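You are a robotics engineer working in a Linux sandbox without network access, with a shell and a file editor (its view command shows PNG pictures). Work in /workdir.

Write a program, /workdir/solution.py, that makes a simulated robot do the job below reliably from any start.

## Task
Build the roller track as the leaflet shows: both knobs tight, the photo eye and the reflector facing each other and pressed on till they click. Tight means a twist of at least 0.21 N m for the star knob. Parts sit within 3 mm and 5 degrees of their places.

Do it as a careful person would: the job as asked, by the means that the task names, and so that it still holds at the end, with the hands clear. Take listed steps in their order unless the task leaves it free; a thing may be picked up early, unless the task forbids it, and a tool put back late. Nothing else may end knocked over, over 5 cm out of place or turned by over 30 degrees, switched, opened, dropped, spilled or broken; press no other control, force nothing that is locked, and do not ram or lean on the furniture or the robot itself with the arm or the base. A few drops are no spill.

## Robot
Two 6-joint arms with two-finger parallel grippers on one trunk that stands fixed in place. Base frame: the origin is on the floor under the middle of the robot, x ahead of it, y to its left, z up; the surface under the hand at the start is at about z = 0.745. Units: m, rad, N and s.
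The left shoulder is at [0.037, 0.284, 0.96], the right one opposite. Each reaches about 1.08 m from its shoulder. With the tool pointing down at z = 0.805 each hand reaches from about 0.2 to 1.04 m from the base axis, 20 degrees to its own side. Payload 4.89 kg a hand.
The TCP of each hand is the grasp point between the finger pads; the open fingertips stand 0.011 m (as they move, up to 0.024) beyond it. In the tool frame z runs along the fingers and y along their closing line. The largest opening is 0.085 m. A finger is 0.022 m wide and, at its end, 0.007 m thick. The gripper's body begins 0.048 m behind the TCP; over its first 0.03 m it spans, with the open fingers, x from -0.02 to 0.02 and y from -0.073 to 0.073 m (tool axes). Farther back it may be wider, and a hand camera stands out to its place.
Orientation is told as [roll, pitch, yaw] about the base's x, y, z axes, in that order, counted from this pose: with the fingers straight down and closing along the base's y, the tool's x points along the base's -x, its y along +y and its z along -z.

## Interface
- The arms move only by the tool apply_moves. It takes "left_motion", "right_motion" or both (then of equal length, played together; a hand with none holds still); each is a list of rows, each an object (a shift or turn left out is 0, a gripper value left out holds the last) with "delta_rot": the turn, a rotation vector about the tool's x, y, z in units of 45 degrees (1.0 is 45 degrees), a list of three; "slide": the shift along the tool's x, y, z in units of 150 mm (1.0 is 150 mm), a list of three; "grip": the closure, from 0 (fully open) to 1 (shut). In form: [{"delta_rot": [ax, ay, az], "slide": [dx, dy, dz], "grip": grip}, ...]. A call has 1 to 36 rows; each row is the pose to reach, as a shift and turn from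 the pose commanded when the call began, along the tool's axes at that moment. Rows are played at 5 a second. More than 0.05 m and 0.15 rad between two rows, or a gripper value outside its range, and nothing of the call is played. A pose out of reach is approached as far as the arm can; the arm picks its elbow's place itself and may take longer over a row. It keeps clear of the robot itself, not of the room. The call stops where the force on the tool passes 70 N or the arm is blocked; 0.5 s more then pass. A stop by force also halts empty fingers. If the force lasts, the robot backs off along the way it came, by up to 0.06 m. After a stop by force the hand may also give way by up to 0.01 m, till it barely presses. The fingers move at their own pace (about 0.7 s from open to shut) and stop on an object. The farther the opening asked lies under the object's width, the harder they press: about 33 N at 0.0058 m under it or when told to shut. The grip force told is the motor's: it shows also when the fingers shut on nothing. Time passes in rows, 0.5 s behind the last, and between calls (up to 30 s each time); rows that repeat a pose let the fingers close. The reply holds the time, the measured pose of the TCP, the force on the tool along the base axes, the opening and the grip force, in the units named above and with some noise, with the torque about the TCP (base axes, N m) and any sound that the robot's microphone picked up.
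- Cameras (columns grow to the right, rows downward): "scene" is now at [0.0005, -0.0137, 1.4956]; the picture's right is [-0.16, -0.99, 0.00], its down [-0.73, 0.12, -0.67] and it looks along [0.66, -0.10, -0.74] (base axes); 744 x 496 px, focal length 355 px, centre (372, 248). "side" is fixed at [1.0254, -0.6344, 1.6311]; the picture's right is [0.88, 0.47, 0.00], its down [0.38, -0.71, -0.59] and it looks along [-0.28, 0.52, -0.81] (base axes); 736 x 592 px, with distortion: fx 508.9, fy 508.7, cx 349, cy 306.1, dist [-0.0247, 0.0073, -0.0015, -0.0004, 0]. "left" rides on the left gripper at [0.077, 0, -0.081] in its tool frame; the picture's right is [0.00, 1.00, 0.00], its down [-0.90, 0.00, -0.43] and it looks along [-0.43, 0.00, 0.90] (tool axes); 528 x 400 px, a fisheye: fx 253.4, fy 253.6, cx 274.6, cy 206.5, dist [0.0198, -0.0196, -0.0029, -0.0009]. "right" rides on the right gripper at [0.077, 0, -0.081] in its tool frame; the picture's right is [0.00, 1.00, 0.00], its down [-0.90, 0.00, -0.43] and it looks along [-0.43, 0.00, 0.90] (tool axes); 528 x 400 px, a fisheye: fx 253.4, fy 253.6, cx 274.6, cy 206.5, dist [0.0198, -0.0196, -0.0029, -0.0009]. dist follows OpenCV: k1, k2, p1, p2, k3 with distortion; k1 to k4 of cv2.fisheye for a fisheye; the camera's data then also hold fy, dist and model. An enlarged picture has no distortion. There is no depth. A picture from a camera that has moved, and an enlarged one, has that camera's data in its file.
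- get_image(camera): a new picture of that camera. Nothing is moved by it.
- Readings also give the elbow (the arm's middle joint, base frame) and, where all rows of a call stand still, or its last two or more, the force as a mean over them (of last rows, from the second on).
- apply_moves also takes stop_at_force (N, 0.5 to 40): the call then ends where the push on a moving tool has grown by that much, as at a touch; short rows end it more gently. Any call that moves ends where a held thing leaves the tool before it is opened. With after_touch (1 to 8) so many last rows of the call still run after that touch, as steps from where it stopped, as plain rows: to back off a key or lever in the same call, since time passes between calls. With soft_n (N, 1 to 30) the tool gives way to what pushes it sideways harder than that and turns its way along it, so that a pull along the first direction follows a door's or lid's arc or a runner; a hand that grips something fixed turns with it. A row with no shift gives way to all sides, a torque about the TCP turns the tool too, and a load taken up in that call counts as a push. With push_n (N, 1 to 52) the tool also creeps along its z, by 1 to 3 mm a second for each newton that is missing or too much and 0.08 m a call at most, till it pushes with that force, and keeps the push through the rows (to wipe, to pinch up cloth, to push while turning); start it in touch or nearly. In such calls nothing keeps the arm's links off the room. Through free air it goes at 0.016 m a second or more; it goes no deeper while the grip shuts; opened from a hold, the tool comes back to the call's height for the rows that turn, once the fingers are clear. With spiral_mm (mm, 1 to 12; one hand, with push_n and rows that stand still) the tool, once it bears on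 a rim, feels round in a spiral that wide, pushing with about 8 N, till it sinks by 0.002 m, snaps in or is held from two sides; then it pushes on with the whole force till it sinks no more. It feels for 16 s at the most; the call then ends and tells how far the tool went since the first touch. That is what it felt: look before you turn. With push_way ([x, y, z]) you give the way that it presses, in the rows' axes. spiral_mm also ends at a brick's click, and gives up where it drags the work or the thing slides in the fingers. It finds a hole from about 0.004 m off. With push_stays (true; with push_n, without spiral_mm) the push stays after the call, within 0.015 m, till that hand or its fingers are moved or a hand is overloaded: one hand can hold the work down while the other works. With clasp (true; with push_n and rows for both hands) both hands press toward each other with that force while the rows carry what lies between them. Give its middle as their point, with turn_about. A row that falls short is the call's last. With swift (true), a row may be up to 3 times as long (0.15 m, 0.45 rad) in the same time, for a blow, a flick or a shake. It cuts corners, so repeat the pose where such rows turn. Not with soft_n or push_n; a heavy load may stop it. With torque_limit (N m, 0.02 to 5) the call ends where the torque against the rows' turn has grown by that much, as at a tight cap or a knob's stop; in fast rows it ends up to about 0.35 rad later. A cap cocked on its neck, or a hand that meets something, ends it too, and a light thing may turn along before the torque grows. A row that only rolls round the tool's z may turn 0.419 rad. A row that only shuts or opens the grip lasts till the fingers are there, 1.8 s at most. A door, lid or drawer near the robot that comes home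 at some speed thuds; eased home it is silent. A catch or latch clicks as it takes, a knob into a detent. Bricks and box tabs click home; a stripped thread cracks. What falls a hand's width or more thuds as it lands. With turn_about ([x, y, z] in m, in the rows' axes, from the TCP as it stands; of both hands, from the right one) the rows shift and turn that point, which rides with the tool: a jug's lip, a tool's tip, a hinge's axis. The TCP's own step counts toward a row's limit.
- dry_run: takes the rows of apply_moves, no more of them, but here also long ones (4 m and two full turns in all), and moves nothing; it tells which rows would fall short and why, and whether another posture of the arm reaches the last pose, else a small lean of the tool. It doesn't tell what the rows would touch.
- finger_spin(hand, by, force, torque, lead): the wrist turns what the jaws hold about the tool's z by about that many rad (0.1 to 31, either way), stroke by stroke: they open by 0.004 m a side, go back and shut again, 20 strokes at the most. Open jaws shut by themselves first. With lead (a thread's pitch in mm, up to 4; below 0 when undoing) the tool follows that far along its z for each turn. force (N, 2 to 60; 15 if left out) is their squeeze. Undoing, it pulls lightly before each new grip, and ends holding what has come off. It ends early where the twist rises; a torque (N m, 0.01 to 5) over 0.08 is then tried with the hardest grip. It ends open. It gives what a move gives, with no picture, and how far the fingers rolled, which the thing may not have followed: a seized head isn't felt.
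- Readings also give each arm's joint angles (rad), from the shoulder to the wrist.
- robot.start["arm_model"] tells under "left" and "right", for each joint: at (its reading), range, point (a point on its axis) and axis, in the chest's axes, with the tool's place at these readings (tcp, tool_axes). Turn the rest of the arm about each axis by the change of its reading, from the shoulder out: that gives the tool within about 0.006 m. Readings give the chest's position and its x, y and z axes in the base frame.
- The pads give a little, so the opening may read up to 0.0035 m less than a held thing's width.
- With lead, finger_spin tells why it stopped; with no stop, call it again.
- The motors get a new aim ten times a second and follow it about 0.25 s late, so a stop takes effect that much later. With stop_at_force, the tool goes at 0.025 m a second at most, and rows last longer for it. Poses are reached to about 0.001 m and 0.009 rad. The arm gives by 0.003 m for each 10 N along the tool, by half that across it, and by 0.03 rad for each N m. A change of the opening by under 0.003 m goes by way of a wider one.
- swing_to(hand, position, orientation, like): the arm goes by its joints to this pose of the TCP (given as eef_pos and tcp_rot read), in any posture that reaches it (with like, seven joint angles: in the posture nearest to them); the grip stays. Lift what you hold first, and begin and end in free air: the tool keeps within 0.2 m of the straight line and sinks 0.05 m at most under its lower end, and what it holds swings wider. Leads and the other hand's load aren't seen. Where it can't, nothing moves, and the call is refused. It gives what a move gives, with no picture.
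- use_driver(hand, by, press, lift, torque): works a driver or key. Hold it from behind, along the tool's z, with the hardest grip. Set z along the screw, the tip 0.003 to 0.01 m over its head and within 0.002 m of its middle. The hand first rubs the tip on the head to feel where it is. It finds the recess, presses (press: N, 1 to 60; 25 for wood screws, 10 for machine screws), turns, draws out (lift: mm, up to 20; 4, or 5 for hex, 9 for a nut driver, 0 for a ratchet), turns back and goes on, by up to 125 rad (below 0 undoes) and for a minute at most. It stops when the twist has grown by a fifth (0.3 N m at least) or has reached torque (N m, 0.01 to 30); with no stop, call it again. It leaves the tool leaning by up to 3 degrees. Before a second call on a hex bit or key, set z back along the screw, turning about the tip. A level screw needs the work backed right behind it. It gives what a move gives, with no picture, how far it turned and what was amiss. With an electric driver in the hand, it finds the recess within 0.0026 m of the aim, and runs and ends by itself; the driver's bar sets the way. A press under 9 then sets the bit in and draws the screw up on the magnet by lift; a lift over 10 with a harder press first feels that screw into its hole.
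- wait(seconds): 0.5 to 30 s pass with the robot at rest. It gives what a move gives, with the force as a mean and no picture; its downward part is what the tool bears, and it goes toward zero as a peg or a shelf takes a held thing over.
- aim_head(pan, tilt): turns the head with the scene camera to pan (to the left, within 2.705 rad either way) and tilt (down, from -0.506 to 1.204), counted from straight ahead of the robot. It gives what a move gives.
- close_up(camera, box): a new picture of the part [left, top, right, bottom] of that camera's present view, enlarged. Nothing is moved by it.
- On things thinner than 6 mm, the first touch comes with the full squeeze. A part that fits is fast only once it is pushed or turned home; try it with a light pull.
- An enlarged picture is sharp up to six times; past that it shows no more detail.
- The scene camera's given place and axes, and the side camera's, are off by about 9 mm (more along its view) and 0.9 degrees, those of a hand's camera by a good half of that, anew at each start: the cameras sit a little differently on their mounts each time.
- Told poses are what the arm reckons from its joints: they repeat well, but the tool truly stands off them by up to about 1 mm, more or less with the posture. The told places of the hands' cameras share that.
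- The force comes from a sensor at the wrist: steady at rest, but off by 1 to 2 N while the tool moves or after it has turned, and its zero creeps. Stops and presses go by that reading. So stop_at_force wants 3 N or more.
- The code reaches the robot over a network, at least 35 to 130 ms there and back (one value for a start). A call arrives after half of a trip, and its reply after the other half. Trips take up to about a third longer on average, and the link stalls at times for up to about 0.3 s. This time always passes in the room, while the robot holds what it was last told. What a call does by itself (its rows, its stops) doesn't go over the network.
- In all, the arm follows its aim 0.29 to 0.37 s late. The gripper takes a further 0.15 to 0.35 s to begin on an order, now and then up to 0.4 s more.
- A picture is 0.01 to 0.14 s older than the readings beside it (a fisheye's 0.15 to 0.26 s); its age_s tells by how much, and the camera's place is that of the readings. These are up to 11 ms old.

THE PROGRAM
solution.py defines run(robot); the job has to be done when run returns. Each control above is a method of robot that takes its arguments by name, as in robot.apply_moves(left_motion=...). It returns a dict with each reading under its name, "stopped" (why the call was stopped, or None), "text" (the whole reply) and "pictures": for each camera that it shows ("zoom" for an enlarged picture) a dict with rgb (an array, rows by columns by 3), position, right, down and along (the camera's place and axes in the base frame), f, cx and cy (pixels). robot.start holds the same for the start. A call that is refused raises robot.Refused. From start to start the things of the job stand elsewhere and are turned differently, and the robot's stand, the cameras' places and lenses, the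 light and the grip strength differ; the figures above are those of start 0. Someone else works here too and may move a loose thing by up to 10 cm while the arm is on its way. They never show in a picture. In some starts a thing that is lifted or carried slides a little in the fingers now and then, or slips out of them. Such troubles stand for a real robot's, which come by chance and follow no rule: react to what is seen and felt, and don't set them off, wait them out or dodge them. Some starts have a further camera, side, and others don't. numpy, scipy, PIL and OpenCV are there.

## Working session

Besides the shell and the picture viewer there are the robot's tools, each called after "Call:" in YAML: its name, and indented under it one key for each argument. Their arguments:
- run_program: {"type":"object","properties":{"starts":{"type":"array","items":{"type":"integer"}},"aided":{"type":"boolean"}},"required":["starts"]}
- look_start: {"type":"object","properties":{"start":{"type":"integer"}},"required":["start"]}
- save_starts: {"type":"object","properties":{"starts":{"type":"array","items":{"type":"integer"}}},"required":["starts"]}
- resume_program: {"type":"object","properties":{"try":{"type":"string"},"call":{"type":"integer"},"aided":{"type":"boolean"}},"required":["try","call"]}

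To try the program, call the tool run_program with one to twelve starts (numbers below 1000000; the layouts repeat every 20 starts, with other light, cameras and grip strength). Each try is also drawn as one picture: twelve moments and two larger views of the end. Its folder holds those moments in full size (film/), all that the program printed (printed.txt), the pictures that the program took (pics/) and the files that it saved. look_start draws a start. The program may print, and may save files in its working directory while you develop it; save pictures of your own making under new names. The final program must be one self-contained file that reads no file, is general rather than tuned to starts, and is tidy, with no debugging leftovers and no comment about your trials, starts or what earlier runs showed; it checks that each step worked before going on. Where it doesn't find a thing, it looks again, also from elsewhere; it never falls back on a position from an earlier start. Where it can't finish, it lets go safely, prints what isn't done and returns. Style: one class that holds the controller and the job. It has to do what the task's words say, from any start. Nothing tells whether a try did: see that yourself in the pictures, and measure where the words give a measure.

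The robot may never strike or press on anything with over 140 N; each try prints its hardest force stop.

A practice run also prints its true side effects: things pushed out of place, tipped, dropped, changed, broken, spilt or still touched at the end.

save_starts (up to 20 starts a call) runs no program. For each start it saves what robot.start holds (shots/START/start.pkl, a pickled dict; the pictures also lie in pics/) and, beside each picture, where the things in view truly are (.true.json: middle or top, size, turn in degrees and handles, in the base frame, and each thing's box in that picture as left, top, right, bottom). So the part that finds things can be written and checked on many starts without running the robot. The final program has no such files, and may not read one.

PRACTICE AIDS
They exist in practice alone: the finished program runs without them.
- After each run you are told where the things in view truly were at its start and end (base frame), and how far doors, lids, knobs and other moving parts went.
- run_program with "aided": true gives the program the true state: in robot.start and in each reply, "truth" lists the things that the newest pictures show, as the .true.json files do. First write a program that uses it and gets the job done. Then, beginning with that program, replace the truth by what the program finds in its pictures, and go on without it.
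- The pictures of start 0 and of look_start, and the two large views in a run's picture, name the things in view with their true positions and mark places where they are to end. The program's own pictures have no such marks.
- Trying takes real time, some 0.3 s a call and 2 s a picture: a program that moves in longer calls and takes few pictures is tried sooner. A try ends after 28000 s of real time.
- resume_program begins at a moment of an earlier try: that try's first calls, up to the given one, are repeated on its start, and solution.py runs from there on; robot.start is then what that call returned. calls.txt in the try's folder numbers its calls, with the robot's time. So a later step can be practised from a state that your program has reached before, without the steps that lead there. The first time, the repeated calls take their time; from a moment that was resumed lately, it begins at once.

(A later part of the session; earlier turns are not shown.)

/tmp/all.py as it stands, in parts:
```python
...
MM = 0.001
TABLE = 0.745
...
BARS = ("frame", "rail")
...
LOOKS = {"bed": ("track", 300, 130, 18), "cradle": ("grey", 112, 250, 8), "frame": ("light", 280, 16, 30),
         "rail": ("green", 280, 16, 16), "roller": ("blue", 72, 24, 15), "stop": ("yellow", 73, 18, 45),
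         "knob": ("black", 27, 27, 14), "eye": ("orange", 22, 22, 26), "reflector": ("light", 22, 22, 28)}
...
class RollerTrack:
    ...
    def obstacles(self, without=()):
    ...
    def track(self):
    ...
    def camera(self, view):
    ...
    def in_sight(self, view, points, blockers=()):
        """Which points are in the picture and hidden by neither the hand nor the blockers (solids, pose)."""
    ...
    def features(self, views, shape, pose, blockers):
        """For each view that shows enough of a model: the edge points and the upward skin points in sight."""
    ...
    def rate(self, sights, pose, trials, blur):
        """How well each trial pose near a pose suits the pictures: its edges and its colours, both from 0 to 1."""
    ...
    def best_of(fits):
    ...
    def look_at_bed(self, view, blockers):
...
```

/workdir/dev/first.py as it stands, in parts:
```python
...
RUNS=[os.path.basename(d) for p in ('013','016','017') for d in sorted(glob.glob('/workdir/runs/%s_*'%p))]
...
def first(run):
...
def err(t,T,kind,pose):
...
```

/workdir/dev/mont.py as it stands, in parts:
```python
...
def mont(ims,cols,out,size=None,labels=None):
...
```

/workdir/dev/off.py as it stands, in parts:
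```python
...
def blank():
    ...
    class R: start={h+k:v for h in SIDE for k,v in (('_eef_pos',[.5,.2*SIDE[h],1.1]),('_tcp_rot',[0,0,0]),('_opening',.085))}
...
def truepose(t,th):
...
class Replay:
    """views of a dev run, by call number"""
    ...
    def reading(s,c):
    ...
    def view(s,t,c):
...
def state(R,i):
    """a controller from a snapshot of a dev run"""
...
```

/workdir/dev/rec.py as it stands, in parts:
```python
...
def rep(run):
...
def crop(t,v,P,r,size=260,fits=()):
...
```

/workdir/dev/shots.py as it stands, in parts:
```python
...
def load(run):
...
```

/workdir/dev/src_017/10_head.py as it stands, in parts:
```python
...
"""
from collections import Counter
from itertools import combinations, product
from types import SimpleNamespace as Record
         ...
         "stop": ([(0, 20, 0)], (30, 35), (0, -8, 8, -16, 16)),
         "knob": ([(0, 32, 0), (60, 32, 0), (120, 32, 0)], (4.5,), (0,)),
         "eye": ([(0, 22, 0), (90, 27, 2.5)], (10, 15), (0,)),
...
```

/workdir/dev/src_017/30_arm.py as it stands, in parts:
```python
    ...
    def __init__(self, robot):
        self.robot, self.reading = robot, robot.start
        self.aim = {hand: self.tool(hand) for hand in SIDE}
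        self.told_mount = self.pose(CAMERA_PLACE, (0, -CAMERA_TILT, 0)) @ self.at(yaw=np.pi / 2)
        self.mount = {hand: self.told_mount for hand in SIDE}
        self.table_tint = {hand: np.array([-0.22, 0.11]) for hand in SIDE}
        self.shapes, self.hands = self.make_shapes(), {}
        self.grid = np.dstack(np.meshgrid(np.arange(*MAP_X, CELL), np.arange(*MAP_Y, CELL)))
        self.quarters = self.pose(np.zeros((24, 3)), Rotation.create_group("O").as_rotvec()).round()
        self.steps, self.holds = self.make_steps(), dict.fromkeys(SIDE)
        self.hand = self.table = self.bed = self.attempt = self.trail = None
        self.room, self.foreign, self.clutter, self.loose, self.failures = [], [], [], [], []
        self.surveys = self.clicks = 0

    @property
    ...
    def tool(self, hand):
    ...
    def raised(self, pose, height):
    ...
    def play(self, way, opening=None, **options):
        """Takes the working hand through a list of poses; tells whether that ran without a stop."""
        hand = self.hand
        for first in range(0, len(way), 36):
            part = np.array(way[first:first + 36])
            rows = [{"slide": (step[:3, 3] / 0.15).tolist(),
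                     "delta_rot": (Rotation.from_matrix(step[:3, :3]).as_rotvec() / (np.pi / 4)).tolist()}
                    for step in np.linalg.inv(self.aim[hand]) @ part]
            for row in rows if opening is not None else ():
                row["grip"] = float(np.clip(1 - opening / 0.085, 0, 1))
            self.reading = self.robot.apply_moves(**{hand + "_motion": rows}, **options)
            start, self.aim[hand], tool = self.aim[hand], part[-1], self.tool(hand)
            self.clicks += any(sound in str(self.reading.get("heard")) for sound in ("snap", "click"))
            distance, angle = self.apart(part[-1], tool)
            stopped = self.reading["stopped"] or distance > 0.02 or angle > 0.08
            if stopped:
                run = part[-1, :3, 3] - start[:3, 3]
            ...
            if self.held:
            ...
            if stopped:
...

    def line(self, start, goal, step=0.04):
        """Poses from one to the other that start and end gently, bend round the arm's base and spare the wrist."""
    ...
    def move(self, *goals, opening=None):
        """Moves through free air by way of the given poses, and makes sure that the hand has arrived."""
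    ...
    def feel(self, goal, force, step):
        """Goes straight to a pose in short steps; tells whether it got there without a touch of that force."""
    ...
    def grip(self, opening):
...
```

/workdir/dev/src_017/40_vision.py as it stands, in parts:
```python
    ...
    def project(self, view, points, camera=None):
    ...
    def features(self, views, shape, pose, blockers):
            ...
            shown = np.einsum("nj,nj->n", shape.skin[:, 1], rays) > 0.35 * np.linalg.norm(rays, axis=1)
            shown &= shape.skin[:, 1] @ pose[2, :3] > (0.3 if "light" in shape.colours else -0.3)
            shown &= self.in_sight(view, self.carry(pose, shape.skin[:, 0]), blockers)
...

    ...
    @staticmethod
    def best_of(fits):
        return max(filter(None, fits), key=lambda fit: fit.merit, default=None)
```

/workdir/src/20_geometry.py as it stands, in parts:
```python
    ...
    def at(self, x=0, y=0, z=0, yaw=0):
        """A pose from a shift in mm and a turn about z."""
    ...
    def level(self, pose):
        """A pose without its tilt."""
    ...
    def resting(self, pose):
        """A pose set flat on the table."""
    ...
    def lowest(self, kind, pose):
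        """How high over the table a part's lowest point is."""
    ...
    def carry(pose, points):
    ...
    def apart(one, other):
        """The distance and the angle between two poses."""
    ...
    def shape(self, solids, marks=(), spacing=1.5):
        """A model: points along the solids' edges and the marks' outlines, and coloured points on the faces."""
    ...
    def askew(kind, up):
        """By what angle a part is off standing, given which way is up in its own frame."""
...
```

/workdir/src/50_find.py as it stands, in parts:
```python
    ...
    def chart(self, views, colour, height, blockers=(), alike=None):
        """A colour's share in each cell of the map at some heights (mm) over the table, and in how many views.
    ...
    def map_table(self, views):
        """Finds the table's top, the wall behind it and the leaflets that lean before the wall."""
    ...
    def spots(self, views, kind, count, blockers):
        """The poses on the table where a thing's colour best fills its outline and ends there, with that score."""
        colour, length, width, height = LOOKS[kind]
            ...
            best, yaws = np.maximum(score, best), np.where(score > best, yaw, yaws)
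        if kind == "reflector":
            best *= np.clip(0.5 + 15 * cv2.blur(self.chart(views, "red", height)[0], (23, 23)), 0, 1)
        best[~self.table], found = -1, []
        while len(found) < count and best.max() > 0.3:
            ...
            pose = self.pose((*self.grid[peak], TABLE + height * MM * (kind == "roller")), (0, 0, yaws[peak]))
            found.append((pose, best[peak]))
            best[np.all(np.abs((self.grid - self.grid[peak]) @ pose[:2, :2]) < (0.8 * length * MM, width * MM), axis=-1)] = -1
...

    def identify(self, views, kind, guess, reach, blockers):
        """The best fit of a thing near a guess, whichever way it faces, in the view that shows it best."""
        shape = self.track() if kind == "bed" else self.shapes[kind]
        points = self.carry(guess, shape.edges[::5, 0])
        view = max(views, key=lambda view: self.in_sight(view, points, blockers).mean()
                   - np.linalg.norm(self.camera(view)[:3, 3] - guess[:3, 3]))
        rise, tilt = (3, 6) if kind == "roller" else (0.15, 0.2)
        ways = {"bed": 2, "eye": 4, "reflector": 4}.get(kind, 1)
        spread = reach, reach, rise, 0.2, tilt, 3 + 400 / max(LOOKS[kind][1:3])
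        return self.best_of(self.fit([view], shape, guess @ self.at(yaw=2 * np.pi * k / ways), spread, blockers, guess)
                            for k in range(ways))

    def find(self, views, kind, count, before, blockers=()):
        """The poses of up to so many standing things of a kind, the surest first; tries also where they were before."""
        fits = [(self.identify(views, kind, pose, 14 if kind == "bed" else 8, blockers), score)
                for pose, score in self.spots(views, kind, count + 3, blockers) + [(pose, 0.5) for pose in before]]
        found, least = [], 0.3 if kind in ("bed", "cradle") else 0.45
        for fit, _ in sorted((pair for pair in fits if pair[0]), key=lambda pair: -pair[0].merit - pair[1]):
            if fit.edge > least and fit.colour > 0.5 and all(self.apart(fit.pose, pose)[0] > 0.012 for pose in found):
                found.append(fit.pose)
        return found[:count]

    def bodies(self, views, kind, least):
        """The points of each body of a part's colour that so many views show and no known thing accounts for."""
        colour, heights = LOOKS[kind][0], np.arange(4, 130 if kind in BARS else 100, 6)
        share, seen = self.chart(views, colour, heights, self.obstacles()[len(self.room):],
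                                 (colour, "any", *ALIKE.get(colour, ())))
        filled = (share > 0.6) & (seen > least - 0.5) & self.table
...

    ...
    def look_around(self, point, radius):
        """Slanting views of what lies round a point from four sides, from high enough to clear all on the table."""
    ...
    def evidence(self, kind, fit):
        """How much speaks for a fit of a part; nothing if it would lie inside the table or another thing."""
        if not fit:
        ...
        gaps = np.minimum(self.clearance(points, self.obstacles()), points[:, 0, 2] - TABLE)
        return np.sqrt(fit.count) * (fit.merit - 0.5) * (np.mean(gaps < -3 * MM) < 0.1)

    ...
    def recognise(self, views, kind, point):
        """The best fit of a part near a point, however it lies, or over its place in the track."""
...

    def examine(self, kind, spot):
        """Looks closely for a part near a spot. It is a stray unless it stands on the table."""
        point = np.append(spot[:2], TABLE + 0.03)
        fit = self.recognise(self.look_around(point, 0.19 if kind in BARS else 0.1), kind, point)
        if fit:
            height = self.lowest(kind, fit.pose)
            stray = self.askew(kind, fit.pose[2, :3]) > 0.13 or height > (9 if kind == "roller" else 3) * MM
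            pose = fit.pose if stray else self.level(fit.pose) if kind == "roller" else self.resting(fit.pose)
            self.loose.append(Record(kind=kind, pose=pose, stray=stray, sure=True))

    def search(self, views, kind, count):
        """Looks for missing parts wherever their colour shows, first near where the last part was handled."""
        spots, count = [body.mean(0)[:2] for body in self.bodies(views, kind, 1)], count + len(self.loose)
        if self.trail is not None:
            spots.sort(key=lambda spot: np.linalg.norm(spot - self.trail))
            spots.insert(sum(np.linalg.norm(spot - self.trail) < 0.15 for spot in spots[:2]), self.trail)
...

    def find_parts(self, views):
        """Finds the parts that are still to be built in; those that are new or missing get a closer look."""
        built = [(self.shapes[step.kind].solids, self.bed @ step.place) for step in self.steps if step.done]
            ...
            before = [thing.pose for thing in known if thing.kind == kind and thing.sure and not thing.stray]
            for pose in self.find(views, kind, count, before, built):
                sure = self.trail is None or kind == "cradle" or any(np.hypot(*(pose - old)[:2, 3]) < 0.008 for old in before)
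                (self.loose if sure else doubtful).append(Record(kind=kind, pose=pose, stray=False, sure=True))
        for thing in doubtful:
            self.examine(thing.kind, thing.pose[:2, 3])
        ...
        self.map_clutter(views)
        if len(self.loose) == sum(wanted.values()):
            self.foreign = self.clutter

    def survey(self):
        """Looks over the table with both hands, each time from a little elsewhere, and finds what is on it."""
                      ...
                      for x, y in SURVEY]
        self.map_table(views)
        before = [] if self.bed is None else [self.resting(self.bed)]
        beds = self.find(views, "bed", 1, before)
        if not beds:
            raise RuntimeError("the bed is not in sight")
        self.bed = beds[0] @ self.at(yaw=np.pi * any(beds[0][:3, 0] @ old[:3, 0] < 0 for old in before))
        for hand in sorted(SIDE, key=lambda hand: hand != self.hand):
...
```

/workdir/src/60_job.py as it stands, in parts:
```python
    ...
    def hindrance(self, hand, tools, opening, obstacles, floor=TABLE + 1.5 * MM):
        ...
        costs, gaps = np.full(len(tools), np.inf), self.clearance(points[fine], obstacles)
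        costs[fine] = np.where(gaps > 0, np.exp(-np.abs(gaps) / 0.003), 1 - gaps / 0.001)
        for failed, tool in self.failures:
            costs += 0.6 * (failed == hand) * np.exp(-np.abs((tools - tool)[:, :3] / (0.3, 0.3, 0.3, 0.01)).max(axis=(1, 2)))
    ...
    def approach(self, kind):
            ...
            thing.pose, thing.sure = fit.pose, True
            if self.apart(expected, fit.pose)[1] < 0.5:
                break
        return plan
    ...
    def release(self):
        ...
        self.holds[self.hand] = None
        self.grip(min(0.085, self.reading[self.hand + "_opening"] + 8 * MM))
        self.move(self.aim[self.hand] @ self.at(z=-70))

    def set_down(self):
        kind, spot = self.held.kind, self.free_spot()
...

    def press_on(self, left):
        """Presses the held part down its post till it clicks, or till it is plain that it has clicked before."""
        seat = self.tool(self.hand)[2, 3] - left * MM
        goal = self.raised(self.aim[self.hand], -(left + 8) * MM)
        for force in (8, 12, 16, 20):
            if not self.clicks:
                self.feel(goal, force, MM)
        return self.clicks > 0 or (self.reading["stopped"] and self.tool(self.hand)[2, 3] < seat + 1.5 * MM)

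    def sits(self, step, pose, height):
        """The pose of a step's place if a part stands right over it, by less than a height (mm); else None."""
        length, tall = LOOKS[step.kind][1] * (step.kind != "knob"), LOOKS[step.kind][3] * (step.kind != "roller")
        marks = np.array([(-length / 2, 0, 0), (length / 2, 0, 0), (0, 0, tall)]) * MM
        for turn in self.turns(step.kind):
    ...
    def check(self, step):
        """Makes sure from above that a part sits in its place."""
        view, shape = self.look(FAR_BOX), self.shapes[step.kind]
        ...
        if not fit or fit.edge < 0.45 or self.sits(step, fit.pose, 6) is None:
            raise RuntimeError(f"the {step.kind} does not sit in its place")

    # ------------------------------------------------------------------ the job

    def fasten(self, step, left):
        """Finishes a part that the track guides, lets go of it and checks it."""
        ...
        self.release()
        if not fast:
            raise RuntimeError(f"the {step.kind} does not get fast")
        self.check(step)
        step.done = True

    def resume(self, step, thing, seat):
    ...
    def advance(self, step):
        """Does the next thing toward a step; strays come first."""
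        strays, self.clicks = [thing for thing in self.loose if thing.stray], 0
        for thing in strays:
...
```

```bash
cd /workdir; python3 - <<'EOF'
p='src/40_vision.py'; s=open(p).read()
s=s.replace('''> (0.3 if "light" in shape.colours else -0.3)''','''> np.where(shape.colours == "light", 0.3, -0.3)''')
open(p,'w').write(s)
p='src/50_find.py'; s=open(p).read()
s=s.replace('''        """How much speaks for a fit of a part; nothing if it would lie inside the table or another thing."""''','''        """How much speaks for a fit of a part; little if it would lie inside the table or another thing."""''')
s=s.replace('''* (np.mean(gaps < -3 * MM) < 0.1)''','''* (1 if np.mean(gaps < -3 * MM) < 0.1 else 0.3)''')
s=s.replace('''        if kind == "reflector":
            best *= np.clip(0.5 + 15 * cv2.blur(self.chart(views, "red", height)[0], (23, 23)), 0, 1)
''','')
open(p,'w').write(s)
EOF
cat > /tmp/a1.py <<'EOF'
exec(open('/workdir/dev/first.py').read())
for run in RUNS[int(sys.argv[1])::2]:
    t,views,T=first(run); out=[]
    t.loose=[Record(kind=k,pose=p) for k,n in (('cradle',1),('frame',2)) for p in t.find(views,k,n,[])]
    bl=t.obstacles()[len(t.room):]
    for kind,count in (('reflector',1),):
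        for rank,(pose,score) in enumerate(t.spots(views,kind,count+6,bl[:-1])):
            fit=t.identify(views,kind,pose,8,bl)
            if not fit: continue
            e=err(t,T,kind,fit.pose)
            al=t.fit(views,t.shapes[kind],fit.pose,(2,2,.15,.2,.2,4),bl,fit.pose)
            red=np.concatenate([q.view.colours['red'][tuple(t.project(q.view,t.carry(al.pose,q.skin[q.colours=='red'])).round().astype(int).T[::-1])] for q in al.sights])
            out.append((run[-2:],kind,e,rank,score,fit.edge,fit.colour,fit.merit,al.edge,al.colour,al.merit,al.count,t.evidence(kind,al),red.mean() if len(red) else -1,len(red)))
    pickle.dump(out,open('/tmp/a1_%s.pkl'%run,'wb'))
EOF
export OMP_NUM_THREADS=1; (python3 /tmp/a1.py 0 & python3 /tmp/a1.py 1; wait) 2>&1 | tail -5
python3 - <<'EOF'
import glob,pickle,numpy as np
A=[r for f in sorted(glob.glob('/tmp/a1_*.pkl')) for r in pickle.load(open(f,'rb'))]
print('run err rank score e c m | e c m n ev red nred')
for r in A:
    if r[2]<6 or r[12]>8: print(r[0],'T' if r[2]<6 else 'F%4.0f'%r[2],r[3],' '.join('%.2f'%x for x in r[4:11]),r[11],'ev %.1f red %.2f %d'%r[12:])
print(max(r[13] for r in A if r[2]>=6))
EOF
```

```text
Traceback (most recent call last):
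  File "/tmp/a1.py", line 12, in <module>
    red=np.concatenate([q.view.colours['red'][tuple(t.project(q.view,t.carry(al.pose,q.skin[q.colours=='red'])).round().astype(int).T[::-1])] for q in al.sights])
                        ~~~~~~~~~~~~~~~~~~~~~^^^^^^^^^^^^^^^^^^^^^^^^^^^^^^^^^^^^^^^^^^^^^^^^^^^^^^^^^^^^^^^^^^^^^^^^^^^^^^^^^^^^^^^^^^^^^^^^
IndexError: index 528 is out of bounds for axis 1 with size 528
run err rank score e c m | e c m n ev red nred
21 T 0 0.71 0.72 0.91 1.28 0.47 0.78 0.92 856 ev 12.2 red 0.00 34
22 T 0 0.83 0.63 0.95 1.29 0.70 0.88 1.27 1874 ev 33.3 red 0.68 133
24 T 0 0.87 0.58 0.75 0.97 0.56 0.63 0.93 1192 ev 14.9 red 0.00 73
25 T 0 0.82 0.63 0.87 1.28 0.68 0.82 1.21 1816 ev 30.3 red 0.52 100
27 T 0 0.79 0.55 0.93 1.31 0.64 0.79 1.13 1880 ev 27.5 red 0.46 135
28 T 3 0.81 0.67 0.94 1.28 0.66 0.85 1.22 1568 ev 28.4 red 0.52 84
30 T 2 0.82 0.78 0.95 1.50 0.66 0.88 1.17 1448 ev 25.3 red 0.47 54Traceback (most recent call last):
  File "<stdin>", line 5, in <module>
TypeError: not enough arguments for format string
```

```bash
cd /workdir; python3 - <<'EOF'
import glob,pickle,numpy as np
A=[r for f in sorted(glob.glob('/tmp/a1_*.pkl')) for r in pickle.load(open(f,'rb')) if len(r)==15]
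for r in A:
    if r[2]<6 or r[12]>8: print(r[0],'T' if r[2]<6 else 'F%4.0f'%r[2],r[3],' '.join('%.2f'%x for x in r[4:11]),r[11],'ev %.1f red %.2f %d'%r[12:])
print(max(r[13] for r in A if r[2]>=6))
EOF
```

```text
21 T 0 0.71 0.72 0.91 1.28 0.47 0.78 0.92 856 ev 12.2 red 0.00 34
22 T 0 0.83 0.63 0.95 1.29 0.70 0.88 1.27 1874 ev 33.3 red 0.68 133
24 T 0 0.87 0.58 0.75 0.97 0.56 0.63 0.93 1192 ev 14.9 red 0.00 73
25 T 0 0.82 0.63 0.87 1.28 0.68 0.82 1.21 1816 ev 30.3 red 0.52 100
27 T 0 0.79 0.55 0.93 1.31 0.64 0.79 1.13 1880 ev 27.5 red 0.46 135
28 T 3 0.81 0.67 0.94 1.28 0.66 0.85 1.22 1568 ev 28.4 red 0.52 84
30 T 2 0.82 0.78 0.95 1.50 0.66 0.88 1.17 1448 ev 25.3 red 0.47 54
32 T 0 0.86 0.71 0.92 1.39 0.66 0.83 1.20 1475 ev 26.9 red 0.12 46
47 T 0 0.82 0.71 0.87 1.30 0.65 0.80 1.14 1765 ev 26.9 red 0.00 58
52 T 0 0.83 0.71 0.97 1.38 0.68 0.85 1.24 1474 ev 28.5 red 0.18 46
56 T 2 0.85 0.69 0.87 1.39 0.57 0.58 0.97 1546 ev 18.4 red 0.00 117
60 F 571 3 0.75 0.62 0.73 1.09 0.61 0.73 1.13 355 ev 11.9 red 0.00 15
60 T 4 0.74 0.74 0.89 1.39 0.65 0.80 1.23 1442 ev 27.6 red 0.00 51
60 F 594 5 0.72 0.63 0.73 1.11 0.53 0.67 0.94 362 ev 8.3 red 0.00 15
62 T 0 0.83 0.59 0.91 1.22 0.67 0.86 1.20 1788 ev 29.4 red 0.62 139
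64 T 0 0.86 0.66 0.93 1.24 0.69 0.91 1.18 1031 ev 21.7 red 0.25 18
66 T 0 0.81 0.64 0.93 1.30 0.68 0.85 1.18 1670 ev 27.6 red 0.61 125
0.0
```

```bash
cd /workdir; python3 - <<'EOF'
p='src/50_find.py'; s=open(p).read()
a=s.index('    def identify('); b=s.index('    def bodies(')
s=s[:a]+'''    def identify(self, views, kind, guess, reach, blockers):
        """The best fit of a thing near a guess, whichever way it faces, in the view that shows it best."""
        shape = self.track() if kind == "bed" else self.shapes[kind]
        points = self.carry(guess, shape.edges[::5, 0])
        view = max(views, key=lambda view: self.in_sight(view, points, blockers).mean()
                   - np.linalg.norm(self.camera(view)[:3, 3] - guess[:3, 3]))
        rise, tilt = (3, 6) if kind == "roller" else (0.15, 0.2)
        ways = {"bed": 2, "eye": 4, "reflector": 4}.get(kind, 1)
        spread = reach, reach, rise, 0.2, tilt, 0.01 if kind == "knob" else 3 + 400 / max(LOOKS[kind][1:3])
        return self.best_of(self.fit([view], shape, guess @ self.at(yaw=2 * np.pi * k / ways), spread, blockers, guess)
                            for k in range(ways))

    def find(self, views, kind, count, before, blockers=()):
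        """Up to so many standing things of a kind, the surest first; tries also where they were before."""
        fixture, things = kind in ("bed", "cradle"), []
        for guess in self.spots(views, kind, count + (7 if kind == "reflector" else 3), blockers) + before:
            fit = self.identify(views, kind, guess, 14 if kind == "bed" else 8, blockers)
            if fit and fit.edge > (0.3 if fixture else 0.45) and fit.colour > 0.5:
                evidence = fit.merit if fixture else self.evidence(kind, self.fit(
                    views, self.shapes[kind], fit.pose, (2, 2, 1, 0.2, 1, 2), blockers, fit.pose))
                things.append(Record(kind=kind, pose=fit.pose, evidence=evidence, stray=False, sure=True))
        found = []
        for thing in sorted(things, key=lambda thing: -thing.evidence):
            found += [thing] * all(self.apart(thing.pose, other.pose)[0] > 0.012 for other in found)
        return found[:count]

'''+s[b:]
s=s.replace('''ends there, with that score."""''','''ends there."""''').replace('found.append((pose, best[peak]))','found.append(pose)')
s=s.replace('''        self.bed = beds[0] @ self.at(yaw=np.pi * any(beds[0][:3, 0] @ old[:3, 0] < 0 for old in before))''','''        self.bed = beds[0].pose @ self.at(yaw=np.pi * any(beds[0].pose[:3, 0] @ old[:3, 0] < 0 for old in before))''')
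open(p,'w').write(s)
EOF
cat > /tmp/a2.py <<'EOF'
exec(open('/workdir/dev/first.py').read())
for run in RUNS[int(sys.argv[1])::2]:
    t,views,T=first(run); out=[]; t0=time.time()
    for kind,count in Counter(['cradle']+[s.kind for s in t.steps]).items():
        F=t.find(views,kind,count+2,[],[])
        E=[err(t,T,kind,x.pose) for x in F]
        out.append('%s %s%s'%(kind[:3],'%.0f'%min(x.evidence for x in F[:count]) if len(F)>=count and max(E[:count])<5 else 'BAD'+str([(round(x.evidence),round(e)) for x,e in zip(F,E)]),'/%.0f'%F[count].evidence if len(F)>count else ''))
    print(run[-2:],' '.join(out),'%.0fs'%(time.time()-t0),flush=True)
EOF
export OMP_NUM_THREADS=1; (python3 /tmp/a2.py 0 >/tmp/r0.txt & python3 /tmp/a2.py 1 > /tmp/r1.txt; wait) 2>&1 | tail -5; sort /tmp/r0.txt /tmp/r1.txt
```

```text
21 cra 1 fra 36 rol 13 sto 34 rai 31 kno 26/7 eye 23 ref 13/2 16s
22 cra 1 fra 47 rol 14 sto 36 rai 31 kno 25/6 eye 29 ref 33/6 16s
24 cra 1/1 fra 40 rol 9 sto 30 rai 32 kno 20 eye 19 ref 16/8 16s
25 cra 1 fra 42 rol 17 sto 36 rai 33 kno 24 eye 27 ref 31/8 16s
27 cra 1 fra 41 rol 15 sto 31 rai 34 kno 21 eye 25 ref 28/4 16s
28 cra 1 fra 42 rol 11 sto 23 rai 27 kno 26/6 eye 28 ref 29/6 15s
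30 cra 1 fra 36 rol 15 sto 37 rai 26 kno 21/6 eye 18 ref 26/7 16s
31 cra 1 fra 38/1 rol 11 sto 33 rai 26 kno 15 eye 27 ref 29/7 17s
32 cra 1/1 fra 41 rol 12 sto 34 rai 32 kno 21/6 eye 20 ref 26/6 16s
34 cra 1 fra 32 rol 12 sto 33 rai 35 kno 22/6 eye 23 ref 22 16s
47 cra 1 fra 39 rol 15 sto 32 rai 31 kno 21 eye 27 ref 27/7 16s
48 cra 1 fra 43 rol 14 sto 26 rai 27 kno 24 eye 25 ref 31/10 16s
52 cra 1 fra 43 rol 11 sto 37 rai 37 kno 22/6 eye 25 ref 29/2 16s
55 cra 1 fra 33 rol 12 sto 32 rai 31 kno 23 eye 19 ref 27/6 16s
56 cra 1 fra 35 rol 17 sto 35 rai 29 kno 25 eye 28 ref 19/7 16s
58 cra 1 fra 34 rol 12 sto 30 rai 27 kno 20 eye 20 ref 25 16s
60 cra BAD[(1, 6)] fra 41 rol 18 sto 34 rai 33 kno 22 eye 30 ref 28/12 16s
61 cra 1 fra 36 rol 14 sto 34 rai 30 kno 23 eye 26 ref 15/2 16s
62 cra 1 fra 44 rol 12 sto 33 rai 30 kno 23/6 eye 28 ref 29/7 16s
63 cra 1 fra 43 rol 12 sto 33 rai 33 kno 26 eye 28 ref 14/7 15s
64 cra 1/1 fra 43 rol 15 sto 32 rai 35 kno 21 eye 25 ref 22/7 15s
65 cra 1 fra 39 rol 14 sto 36 rai 29 kno 24 eye 26 ref 29/7 16s
66 cra 1 fra 43 rol 13 sto 31 rai 27 kno 19 eye 18 ref 27/6 16s
67 cra 1 fra 37 rol 12 sto 27 rai 31 kno 21 eye 24 ref 21/6 17s
```

```bash
cd /workdir; python3 - <<'EOF'
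p='src/50_find.py'; s=open(p).read()
s=s.replace('''                things.append(Record(kind=kind, pose=fit.pose, evidence=evidence, stray=False, sure=True))
''','''                things += [Record(kind=kind, pose=fit.pose, evidence=evidence, stray=False, sure=True)] * (fixture or evidence > 4)
''')
s=s.replace('''        """How much speaks for a fit of a part; little if it would lie inside the table or another thing."""''','''        """How much speaks for a fit of a part; less if it would float, or lie inside the table or another thing."""''')
s=s.replace('''        return np.sqrt(fit.count) * (fit.merit - 0.5) * (1 if np.mean(gaps < -3 * MM) < 0.1 else 0.3)''','''        share = 0.3 if np.mean(gaps < -3 * MM) > 0.1 else 0.6 if gaps.min() > 6 * MM else 1
        return share * np.sqrt(fit.count) * (fit.merit - 0.5)''')
a=s.index('    def examine('); b=s.index('    def search(')
s=s[:a]+'''    def examine(self, kind, spot):
        """Looks closely for a part near a spot, and again if it lies off the middle. A stray does not stand on the table."""
        for _ in range(2):
            point = np.append(spot[:2], TABLE + 0.03)
            fit = self.recognise(self.look_around(point, 0.19 if kind in BARS else 0.1), kind, point)
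            if not fit:
                return
            spot = self.carry(fit.pose, self.shapes[kind].middle)[0]
            if np.hypot(*(spot - point)[:2]) < 0.05:
                stray = self.askew(kind, fit.pose[2, :3]) > 0.13 or self.lowest(kind, fit.pose) > (9 if kind == "roller" else 3) * MM
                pose = fit.pose if stray else self.level(fit.pose) if kind == "roller" else self.resting(fit.pose)
                self.loose.append(Record(kind=kind, pose=pose, stray=stray, sure=True))
                return

'''+s[b:]
s=s.replace('''            for pose in self.find(views, kind, count, before, built):
                sure = self.trail is None or kind == "cradle" or any(np.hypot(*(pose - old)[:2, 3]) < 0.008 for old in before)
                (self.loose if sure else doubtful).append(Record(kind=kind, pose=pose, stray=False, sure=True))
''','''            for thing in self.find(views, kind, count, before, built):
                untouched = self.trail is None and (thing.evidence > 15 or kind == "roller")
                unmoved = any(np.hypot(*(thing.pose - old)[:2, 3]) < 0.008 for old in before)
                (self.loose if untouched or unmoved or kind == "cradle" else doubtful).append(thing)
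''')
s=s.replace('''        if len(self.loose) == sum(wanted.values()):
            self.foreign = self.clutter
''','''        self.foreign = self.clutter if len(self.loose) == sum(wanted.values()) else []
''')
s=s.replace('''those that are new or missing get a closer look''','''those that are doubtful or missing get a closer look''')
open(p,'w').write(s)
EOF
python3 - <<'EOF'
import glob,re,numpy as np
for kind in ('eye','reflector'):
    out=[]
    for f in sorted(glob.glob('/workdir/runs/01[367]*/dev.txt')):
        L=open(f).read().split('\n')
        for i in range(len(L)-4):
            if all(l.startswith('    fit '+kind) for l in L[i:i+4]) and L[i-1].startswith('  #'):
                m=[float(re.search(r' m([\d.]+)',l).group(1)) if ' m' in l else 0 for l in L[i:i+4]]; s=sorted(m)
                out.append('%s:%d %.2f+%.2f'%(f.split('/')[-2][-2:],np.argmax(m),s[-2],s[-1]-s[-2]))
    print(kind,'  '.join(out))
EOF
```

```text
eye 21:0 1.05+0.19  22:0 1.02+0.17  25:0 0.89+0.22  27:0 1.07+0.18  28:0 1.02+0.19  30:0 1.01+0.19  31:0 0.94+0.11  32:0 0.98+0.20  48:0 1.04+0.19  52:0 1.04+0.20  55:0 1.04+0.21  55:0 1.09+0.16  58:0 1.07+0.13  60:0 1.02+0.20  61:0 1.06+0.15  61:0 0.99+0.19  62:0 0.94+0.19  64:0 0.96+0.20  65:0 0.95+0.20  67:0 0.94+0.17
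reflector 21:0 1.23+0.16  22:0 1.16+0.19  25:0 1.14+0.16  27:0 1.15+0.21  28:0 1.13+0.19  30:0 1.10+0.21  31:0 1.12+0.16  32:0 1.12+0.07  48:0 1.11+0.20  52:0 1.15+0.07  55:0 1.12+0.23  58:0 1.15+0.24  61:1 1.20+0.16  61:0 1.21+0.18  62:0 1.12+0.17  64:0 1.18+0.05  65:0 1.15+0.13  67:0 1.07+0.19
```

```bash
cd /workdir; cat > /tmp/fa.py <<'EOF'
exec(open('/workdir/dev/rec.py').read())
import re
ims=[]; out=[]
for fn in sorted(glob.glob('/workdir/runs/01[367]*/dev.txt')):
    L=open(fn).read().split('\n'); run=fn.split('/')[-2]
    for i in range(len(L)-4):
        if all(l.startswith('    fit reflector') for l in L[i:i+4]) and L[i-1].startswith('  #'):
            call=int(re.search(r'#(\d+)',L[i-1]).group(1))+1; R=Replay(run); t=blank()
            t.mount=pickle.load(open('/tmp/first_%s.pkl'%run,'rb'))[0]
            for c in sorted(R.pic)[:16]: R.view(t,c)
            v=R.view(t,call); x=[x for x in R.log[call-1][2]['truth'] if x['name']=='reflector'][0]; P=truepose(t,x)
            F=[t.fit([v],t.shapes['reflector'],P@t.at(1.5)@t.at(yaw=k*np.pi/2)@t.at(-1.5),(9,9,.15,.2,.2,21),(),P) for k in range(4)]
            print(run[-2:],' '.join('%.2f(c%.2f)'%(q.merit,q.colour) for q in F),'margin %.2f'%(F[0].merit-max(q.merit for q in F[1:])))
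            im=crop(t,v,np.array(x['centre']),0.028,130); v.tone=np.dstack([v.colours['red'],v.colours['light'],v.colours['light']*0])*255
            ims.append(np.vstack([im,crop(t,v,np.array(x['centre']),0.028,130)]))
mont(ims,9,'/tmp/m.png')
EOF
python3 /tmp/fa.py
```

```text
21 1.39(c0.98) 0.86(c0.47) 1.12(c0.73) 1.23(c0.93) margin 0.16
22 1.35(c0.98) 1.14(c0.78) 1.00(c0.62) 1.13(c0.78) margin 0.21
25 1.30(c0.89) 1.08(c0.80) 0.99(c0.68) 1.12(c0.80) margin 0.18
27 1.36(c0.96) 1.13(c0.74) 0.91(c0.61) 1.11(c0.78) margin 0.24
28 1.31(c0.98) 1.12(c0.87) 0.98(c0.87) 1.10(c0.87) margin 0.19
30 1.32(c0.96) 1.08(c0.80) 0.91(c0.62) 1.08(c0.80) margin 0.23
31 1.27(c0.98) 1.10(c0.80) 0.95(c0.73) 1.05(c0.80) margin 0.17
32 1.20(c1.00) 1.06(c0.75) 1.12(c0.89) 1.08(c0.78) margin 0.08
48 1.31(c0.99) 1.12(c0.87) 0.98(c0.87) 1.03(c0.87) margin 0.19
52 1.22(c1.00) 1.07(c0.80) 1.14(c0.89) 1.09(c0.80) margin 0.08
55 1.35(c0.97) 1.11(c0.80) 0.97(c0.70) 1.11(c0.80) margin 0.24
58 1.39(c0.97) 1.14(c0.83) 0.99(c0.87) 1.15(c0.87) margin 0.24
61 1.37(c0.97) 0.85(c0.47) 1.12(c0.73) 1.21(c0.93) margin 0.16
61 1.39(c0.97) 0.87(c0.47) 1.12(c0.73) 1.21(c0.93) margin 0.18
62 1.29(c0.96) 1.11(c0.80) 0.96(c0.74) 1.11(c0.80) margin 0.18
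64 1.22(c1.00) 1.14(c0.87) 1.18(c0.89) 1.13(c0.87) margin 0.05
65 1.28(c0.90) 1.11(c0.80) 0.94(c0.73) 1.13(c0.80) margin 0.15
67 1.26(c0.96) 1.07(c0.87) 0.91(c0.87) 1.05(c0.87) margin 0.19
```

View /tmp/m.png

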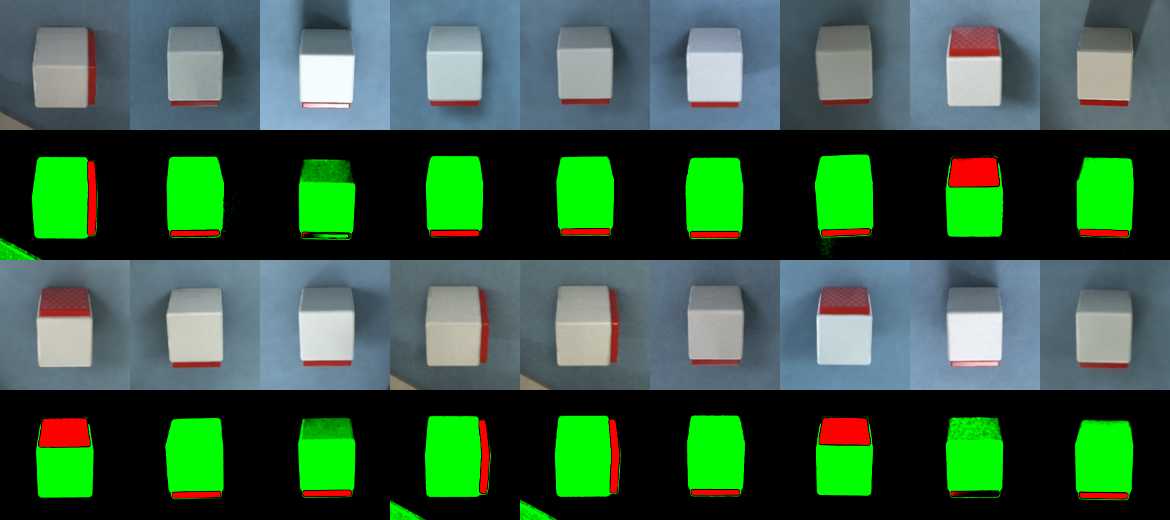

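```bash
cd /workdir; python3 - <<'EOF'
p='src/40_vision.py'; s=open(p).read()
s=s.replace('''    def best_of(fits):
        return max(filter(None, fits), key=lambda fit: fit.merit, default=None)''','''    def best_of(fits, colour_weight=0):
        return max(filter(None, fits), key=lambda fit: fit.merit + colour_weight * fit.colour, default=None)''')
open(p,'w').write(s)
p='src/50_find.py'; s=open(p).read()
s=s.replace('''        return self.best_of(self.fit([view], shape, guess @ self.at(yaw=2 * np.pi * k / ways), spread, blockers, guess)
                            for k in range(ways))''','''        return self.best_of([self.fit([view], shape, guess @ self.at(yaw=2 * np.pi * k / ways), spread, blockers, guess)
                             for k in range(ways)], colour_weight=1)''')
open(p,'w').write(s)
p='src/10_head.py'; s=open(p).read()
s=s.replace('''"knob": ([(0, 32, 0), (60, 32, 0), (120, 32, 0)], (4.5,), (0,)),''','''"knob": ([(turn, 32, 0) for turn in range(0, 180, 30)], (4.5,), (0,)),''')
open(p,'w').write(s)
p='src/30_arm.py'; s=open(p).read()
s=s.replace('''            self.clicks += any(sound in str(self.reading.get("heard")) for sound in ("snap", "click"))
''','''            self.sounds += re.findall("snap|click|pop", str(self.reading.get("heard")))
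''')
s=s.replace('''        self.room, self.foreign, self.clutter, self.loose, self.failures = [], [], [], [], []
        self.surveys = self.clicks = 0
''','''        self.room, self.foreign, self.clutter, self.loose, self.failures, self.sounds = [], [], [], [], [], []
        self.surveys = 0
''')
open(p,'w').write(s)
p='src/10_head.py'; s=open(p).read()
s=s.replace('from collections import Counter\n','import re\nfrom collections import Counter\n'); open(p,'w').write(s)
p='src/60_job.py'; s=open(p).read()
s=s.replace('''        costs[fine] = np.where(gaps > 0, np.exp(-np.abs(gaps) / 0.003), 1 - gaps / 0.001)
''','''        costs[fine] = np.select([gaps > 0, gaps > -0.02], [np.exp(-np.abs(gaps) / 0.003), 1 - gaps / 0.001], np.inf)
''')
s=s.replace('''            if self.apart(expected, fit.pose)[1] < 0.5:
                break''','''            distance, angle = self.apart(expected, fit.pose)
            if distance < 4 * MM and angle < 0.1:
                break''')
s=s.replace('''        self.grip(min(0.085, self.reading[self.hand + "_opening"] + 8 * MM))
        self.move(self.aim[self.hand] @ self.at(z=-70))
''','''        self.grip(min(0.085, self.reading[self.hand + "_opening"] + 8 * MM))
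        way = self.line(self.aim[self.hand], self.aim[self.hand] @ self.at(z=-70))
        self.play(way + way[-1:] * 2)
''')
a=s.index('    def press_on('); b=s.index('    def sits(')
s=s[:a]+'''    def press_on(self, left):
        """Presses the held part down its post till it clicks, or till it is plain that it has clicked before."""
        seat = self.tool(self.hand)[2, 3] - left * MM
        goal = self.raised(self.aim[self.hand], -(left + 8) * MM)
        for force in (8, 12, 16, 20):
            home = not self.feel(goal, force, MM) and self.tool(self.hand)[2, 3] < seat + 1.5 * MM
            if self.sounds[-1:] in (["snap"], ["click"]):
                home = True
                break
        self.play([self.raised(self.aim[self.hand], -1.5 * MM)] * 2)
        return home

'''+s[b:]
s=s.replace('''        if not fast:
''','''        if not fast or self.sounds[-1:] == ["pop"]:
''')
s=s.replace('''        strays, self.clicks = [thing for thing in self.loose if thing.stray], 0''','''        strays, self.sounds = [thing for thing in self.loose if thing.stray], []''')
open(p,'w').write(s)
EOF
python3 dev/build.py dev; python3 - <<'EOF'
import pickle
st,log,_=pickle.load(open('/workdir/runs/017_start62/log.pkl','rb')); print(repr(log[481][2].get('heard')),repr(log[482][2].get('heard')))
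EOF
grep -n "self.fits" src/*.py
```

```text
1448 lines
'snap' 'pop'
src/50_find.py:205:        self.fits = fits
```

```bash
cd /workdir; cat > /tmp/au.py <<'EOF'
exec(open('/workdir/dev/rec.py').read())
out=[]
for d in sorted(glob.glob('/workdir/runs/01[67]*'))[int(sys.argv[1])::2]:
    run=os.path.basename(d); R=rep(run); calls=sorted(R.pic)
    for i,s in enumerate(R.states):
        if s[0]=='check':
            t,tag,call,a,truth=state(R,i); v=R.view(t,[c for c in calls if c>call][0]); views=[v]
            try: t.look_at_bed(v,[(t.shapes[a[0].kind].solids,t.bed@a[0].place)])
            except RuntimeError: continue
            bl=[(t.track().solids,t.bed),(t.shapes[a[0].kind].solids,t.bed@a[0].place)]
        else: continue
        for k,st in enumerate(t.steps):
            if st.done and st.kind in('roller','stop','rail','eye'):
                P=t.bed@st.place; S=t.features(views,t.shapes[st.kind],P,bl); n=sum(len(q.skin) for q in S)
                if n: e,c=t.rate(S,P,P[None],1); out.append((run[-2:],call,k,st.kind,n,e[0],c[0]))
pickle.dump(out,open('/tmp/au%s.pkl'%sys.argv[1],'wb'))
EOF
export OMP_NUM_THREADS=1; (python3 /tmp/au.py 0 & python3 /tmp/au.py 1; wait) 2>&1 | tail -5
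python3 - <<'EOF'
import pickle,numpy as np
A=pickle.load(open('/tmp/au0.pkl','rb'))+pickle.load(open('/tmp/au1.pkl','rb'))
for kind in ('roller','stop','rail','eye'):
    B=sorted([a for a in A if a[3]==kind],key=lambda a:a[6]); print(kind,len(B),'n med',np.median([a[4] for a in B]),[(a[0],a[1],a[2],a[4],round(a[5],2),round(a[6],2)) for a in B[:6]])
EOF
```

```text
roller 458 n med 88.0 [('52', 231, 3, 1, np.float64(0.62), np.float32(0.05)), ('64', 206, 2, 1, np.float64(0.62), np.float32(0.16)), ('67', 433, 2, 4, np.float64(0.5), np.float32(0.28)), ('55', 212, 3, 33, np.float64(0.76), np.float32(0.37)), ('58', 210, 3, 20, np.float64(0.76), np.float32(0.42)), ('66', 305, 3, 14, np.float64(0.77), np.float32(0.45))]
stop 61 n med 40.0 [('58', 337, 7, 4, np.float64(0.67), np.float32(0.2)), ('55', 366, 7, 3, np.float64(0.68), np.float32(0.28)), ('67', 480, 7, 6, np.float64(0.64), np.float32(0.5)), ('67', 465, 7, 2, np.float64(0.68), np.float32(0.51)), ('48', 255, 7, 11, np.float64(0.72), np.float32(0.73)), ('65', 645, 7, 10, np.float64(0.69), np.float32(0.74))]
rail 94 n med 22.0 [('52', 248, 8, 15, np.float64(0.77), np.float32(0.67)), ('67', 465, 9, 39, np.float64(0.78), np.float32(0.77)), ('55', 366, 8, 35, np.float64(0.83), np.float32(0.83)), ('65', 542, 8, 40, np.float64(0.75), np.float32(0.85)), ('55', 226, 8, 39, np.float64(0.81), np.float32(0.86)), ('58', 270, 8, 40, np.float64(0.75), np.float32(0.86))]
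eye 9 n med 49.0 [('67', 480, 12, 49, np.float64(0.8), np.float32(0.76)), ('61', 676, 12, 103, np.float64(0.74), np.float32(0.8)), ('58', 337, 12, 49, np.float64(0.8), np.float32(0.9)), ('48', 255, 12, 61, np.float64(0.82), np.float32(0.95)), ('55', 366, 12, 39, np.float64(0.8), np.float32(0.95)), ('65', 645, 12, 49, np.float64(0.81), np.float32(0.96))]
```

```bash
cd /workdir; python3 - <<'EOF'
p='src/50_find.py'; s=open(p).read()
s=s.replace('''    def survey(self):''','''    def audit(self, views):
        """Takes back each step whose colourful part no longer shows in its place; tells whether there was none."""
        blockers, gone = [(self.track().solids, self.bed)], []
        for step in self.steps:
            if step.done and step.kind in ("roller", "stop", "rail", "eye"):
                pose = self.bed @ step.place
                sights = self.features(views, self.shapes[step.kind], pose, blockers)
                if sum(len(seen.skin) for seen in sights) > 15 and self.rate(sights, pose, pose[None], 0)[1] < 0.15:
                    step.done, gone = False, gone + [step]
        return not gone

    def survey(self):''')
s=s.replace('''        self.map_table(views)
        self.find_parts(views)
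''','''        self.map_table(views)
        self.audit(views)
        self.find_parts(views)
''')
open(p,'w').write(s)
p='src/60_job.py'; s=open(p).read()
s=s.replace('''        """Makes sure from above that a part sits in its place."""''','''        """Makes sure from above that a part sits in its place, and that those before it have stayed in theirs."""''')
s=s.replace('''            raise RuntimeError(f"the {step.kind} does not sit in its place")
''','''            raise RuntimeError(f"the {step.kind} does not sit in its place")
        step.done = True
        if not self.audit([view]):
            raise RuntimeError("a part has left its place")
''')
s=s.replace('''        self.check(step)
        step.done = True
''','''        self.check(step)
''')
open(p,'w').write(s)
EOF
python3 dev/build.py dev x_drop.py
```

```text
1495 lines
```

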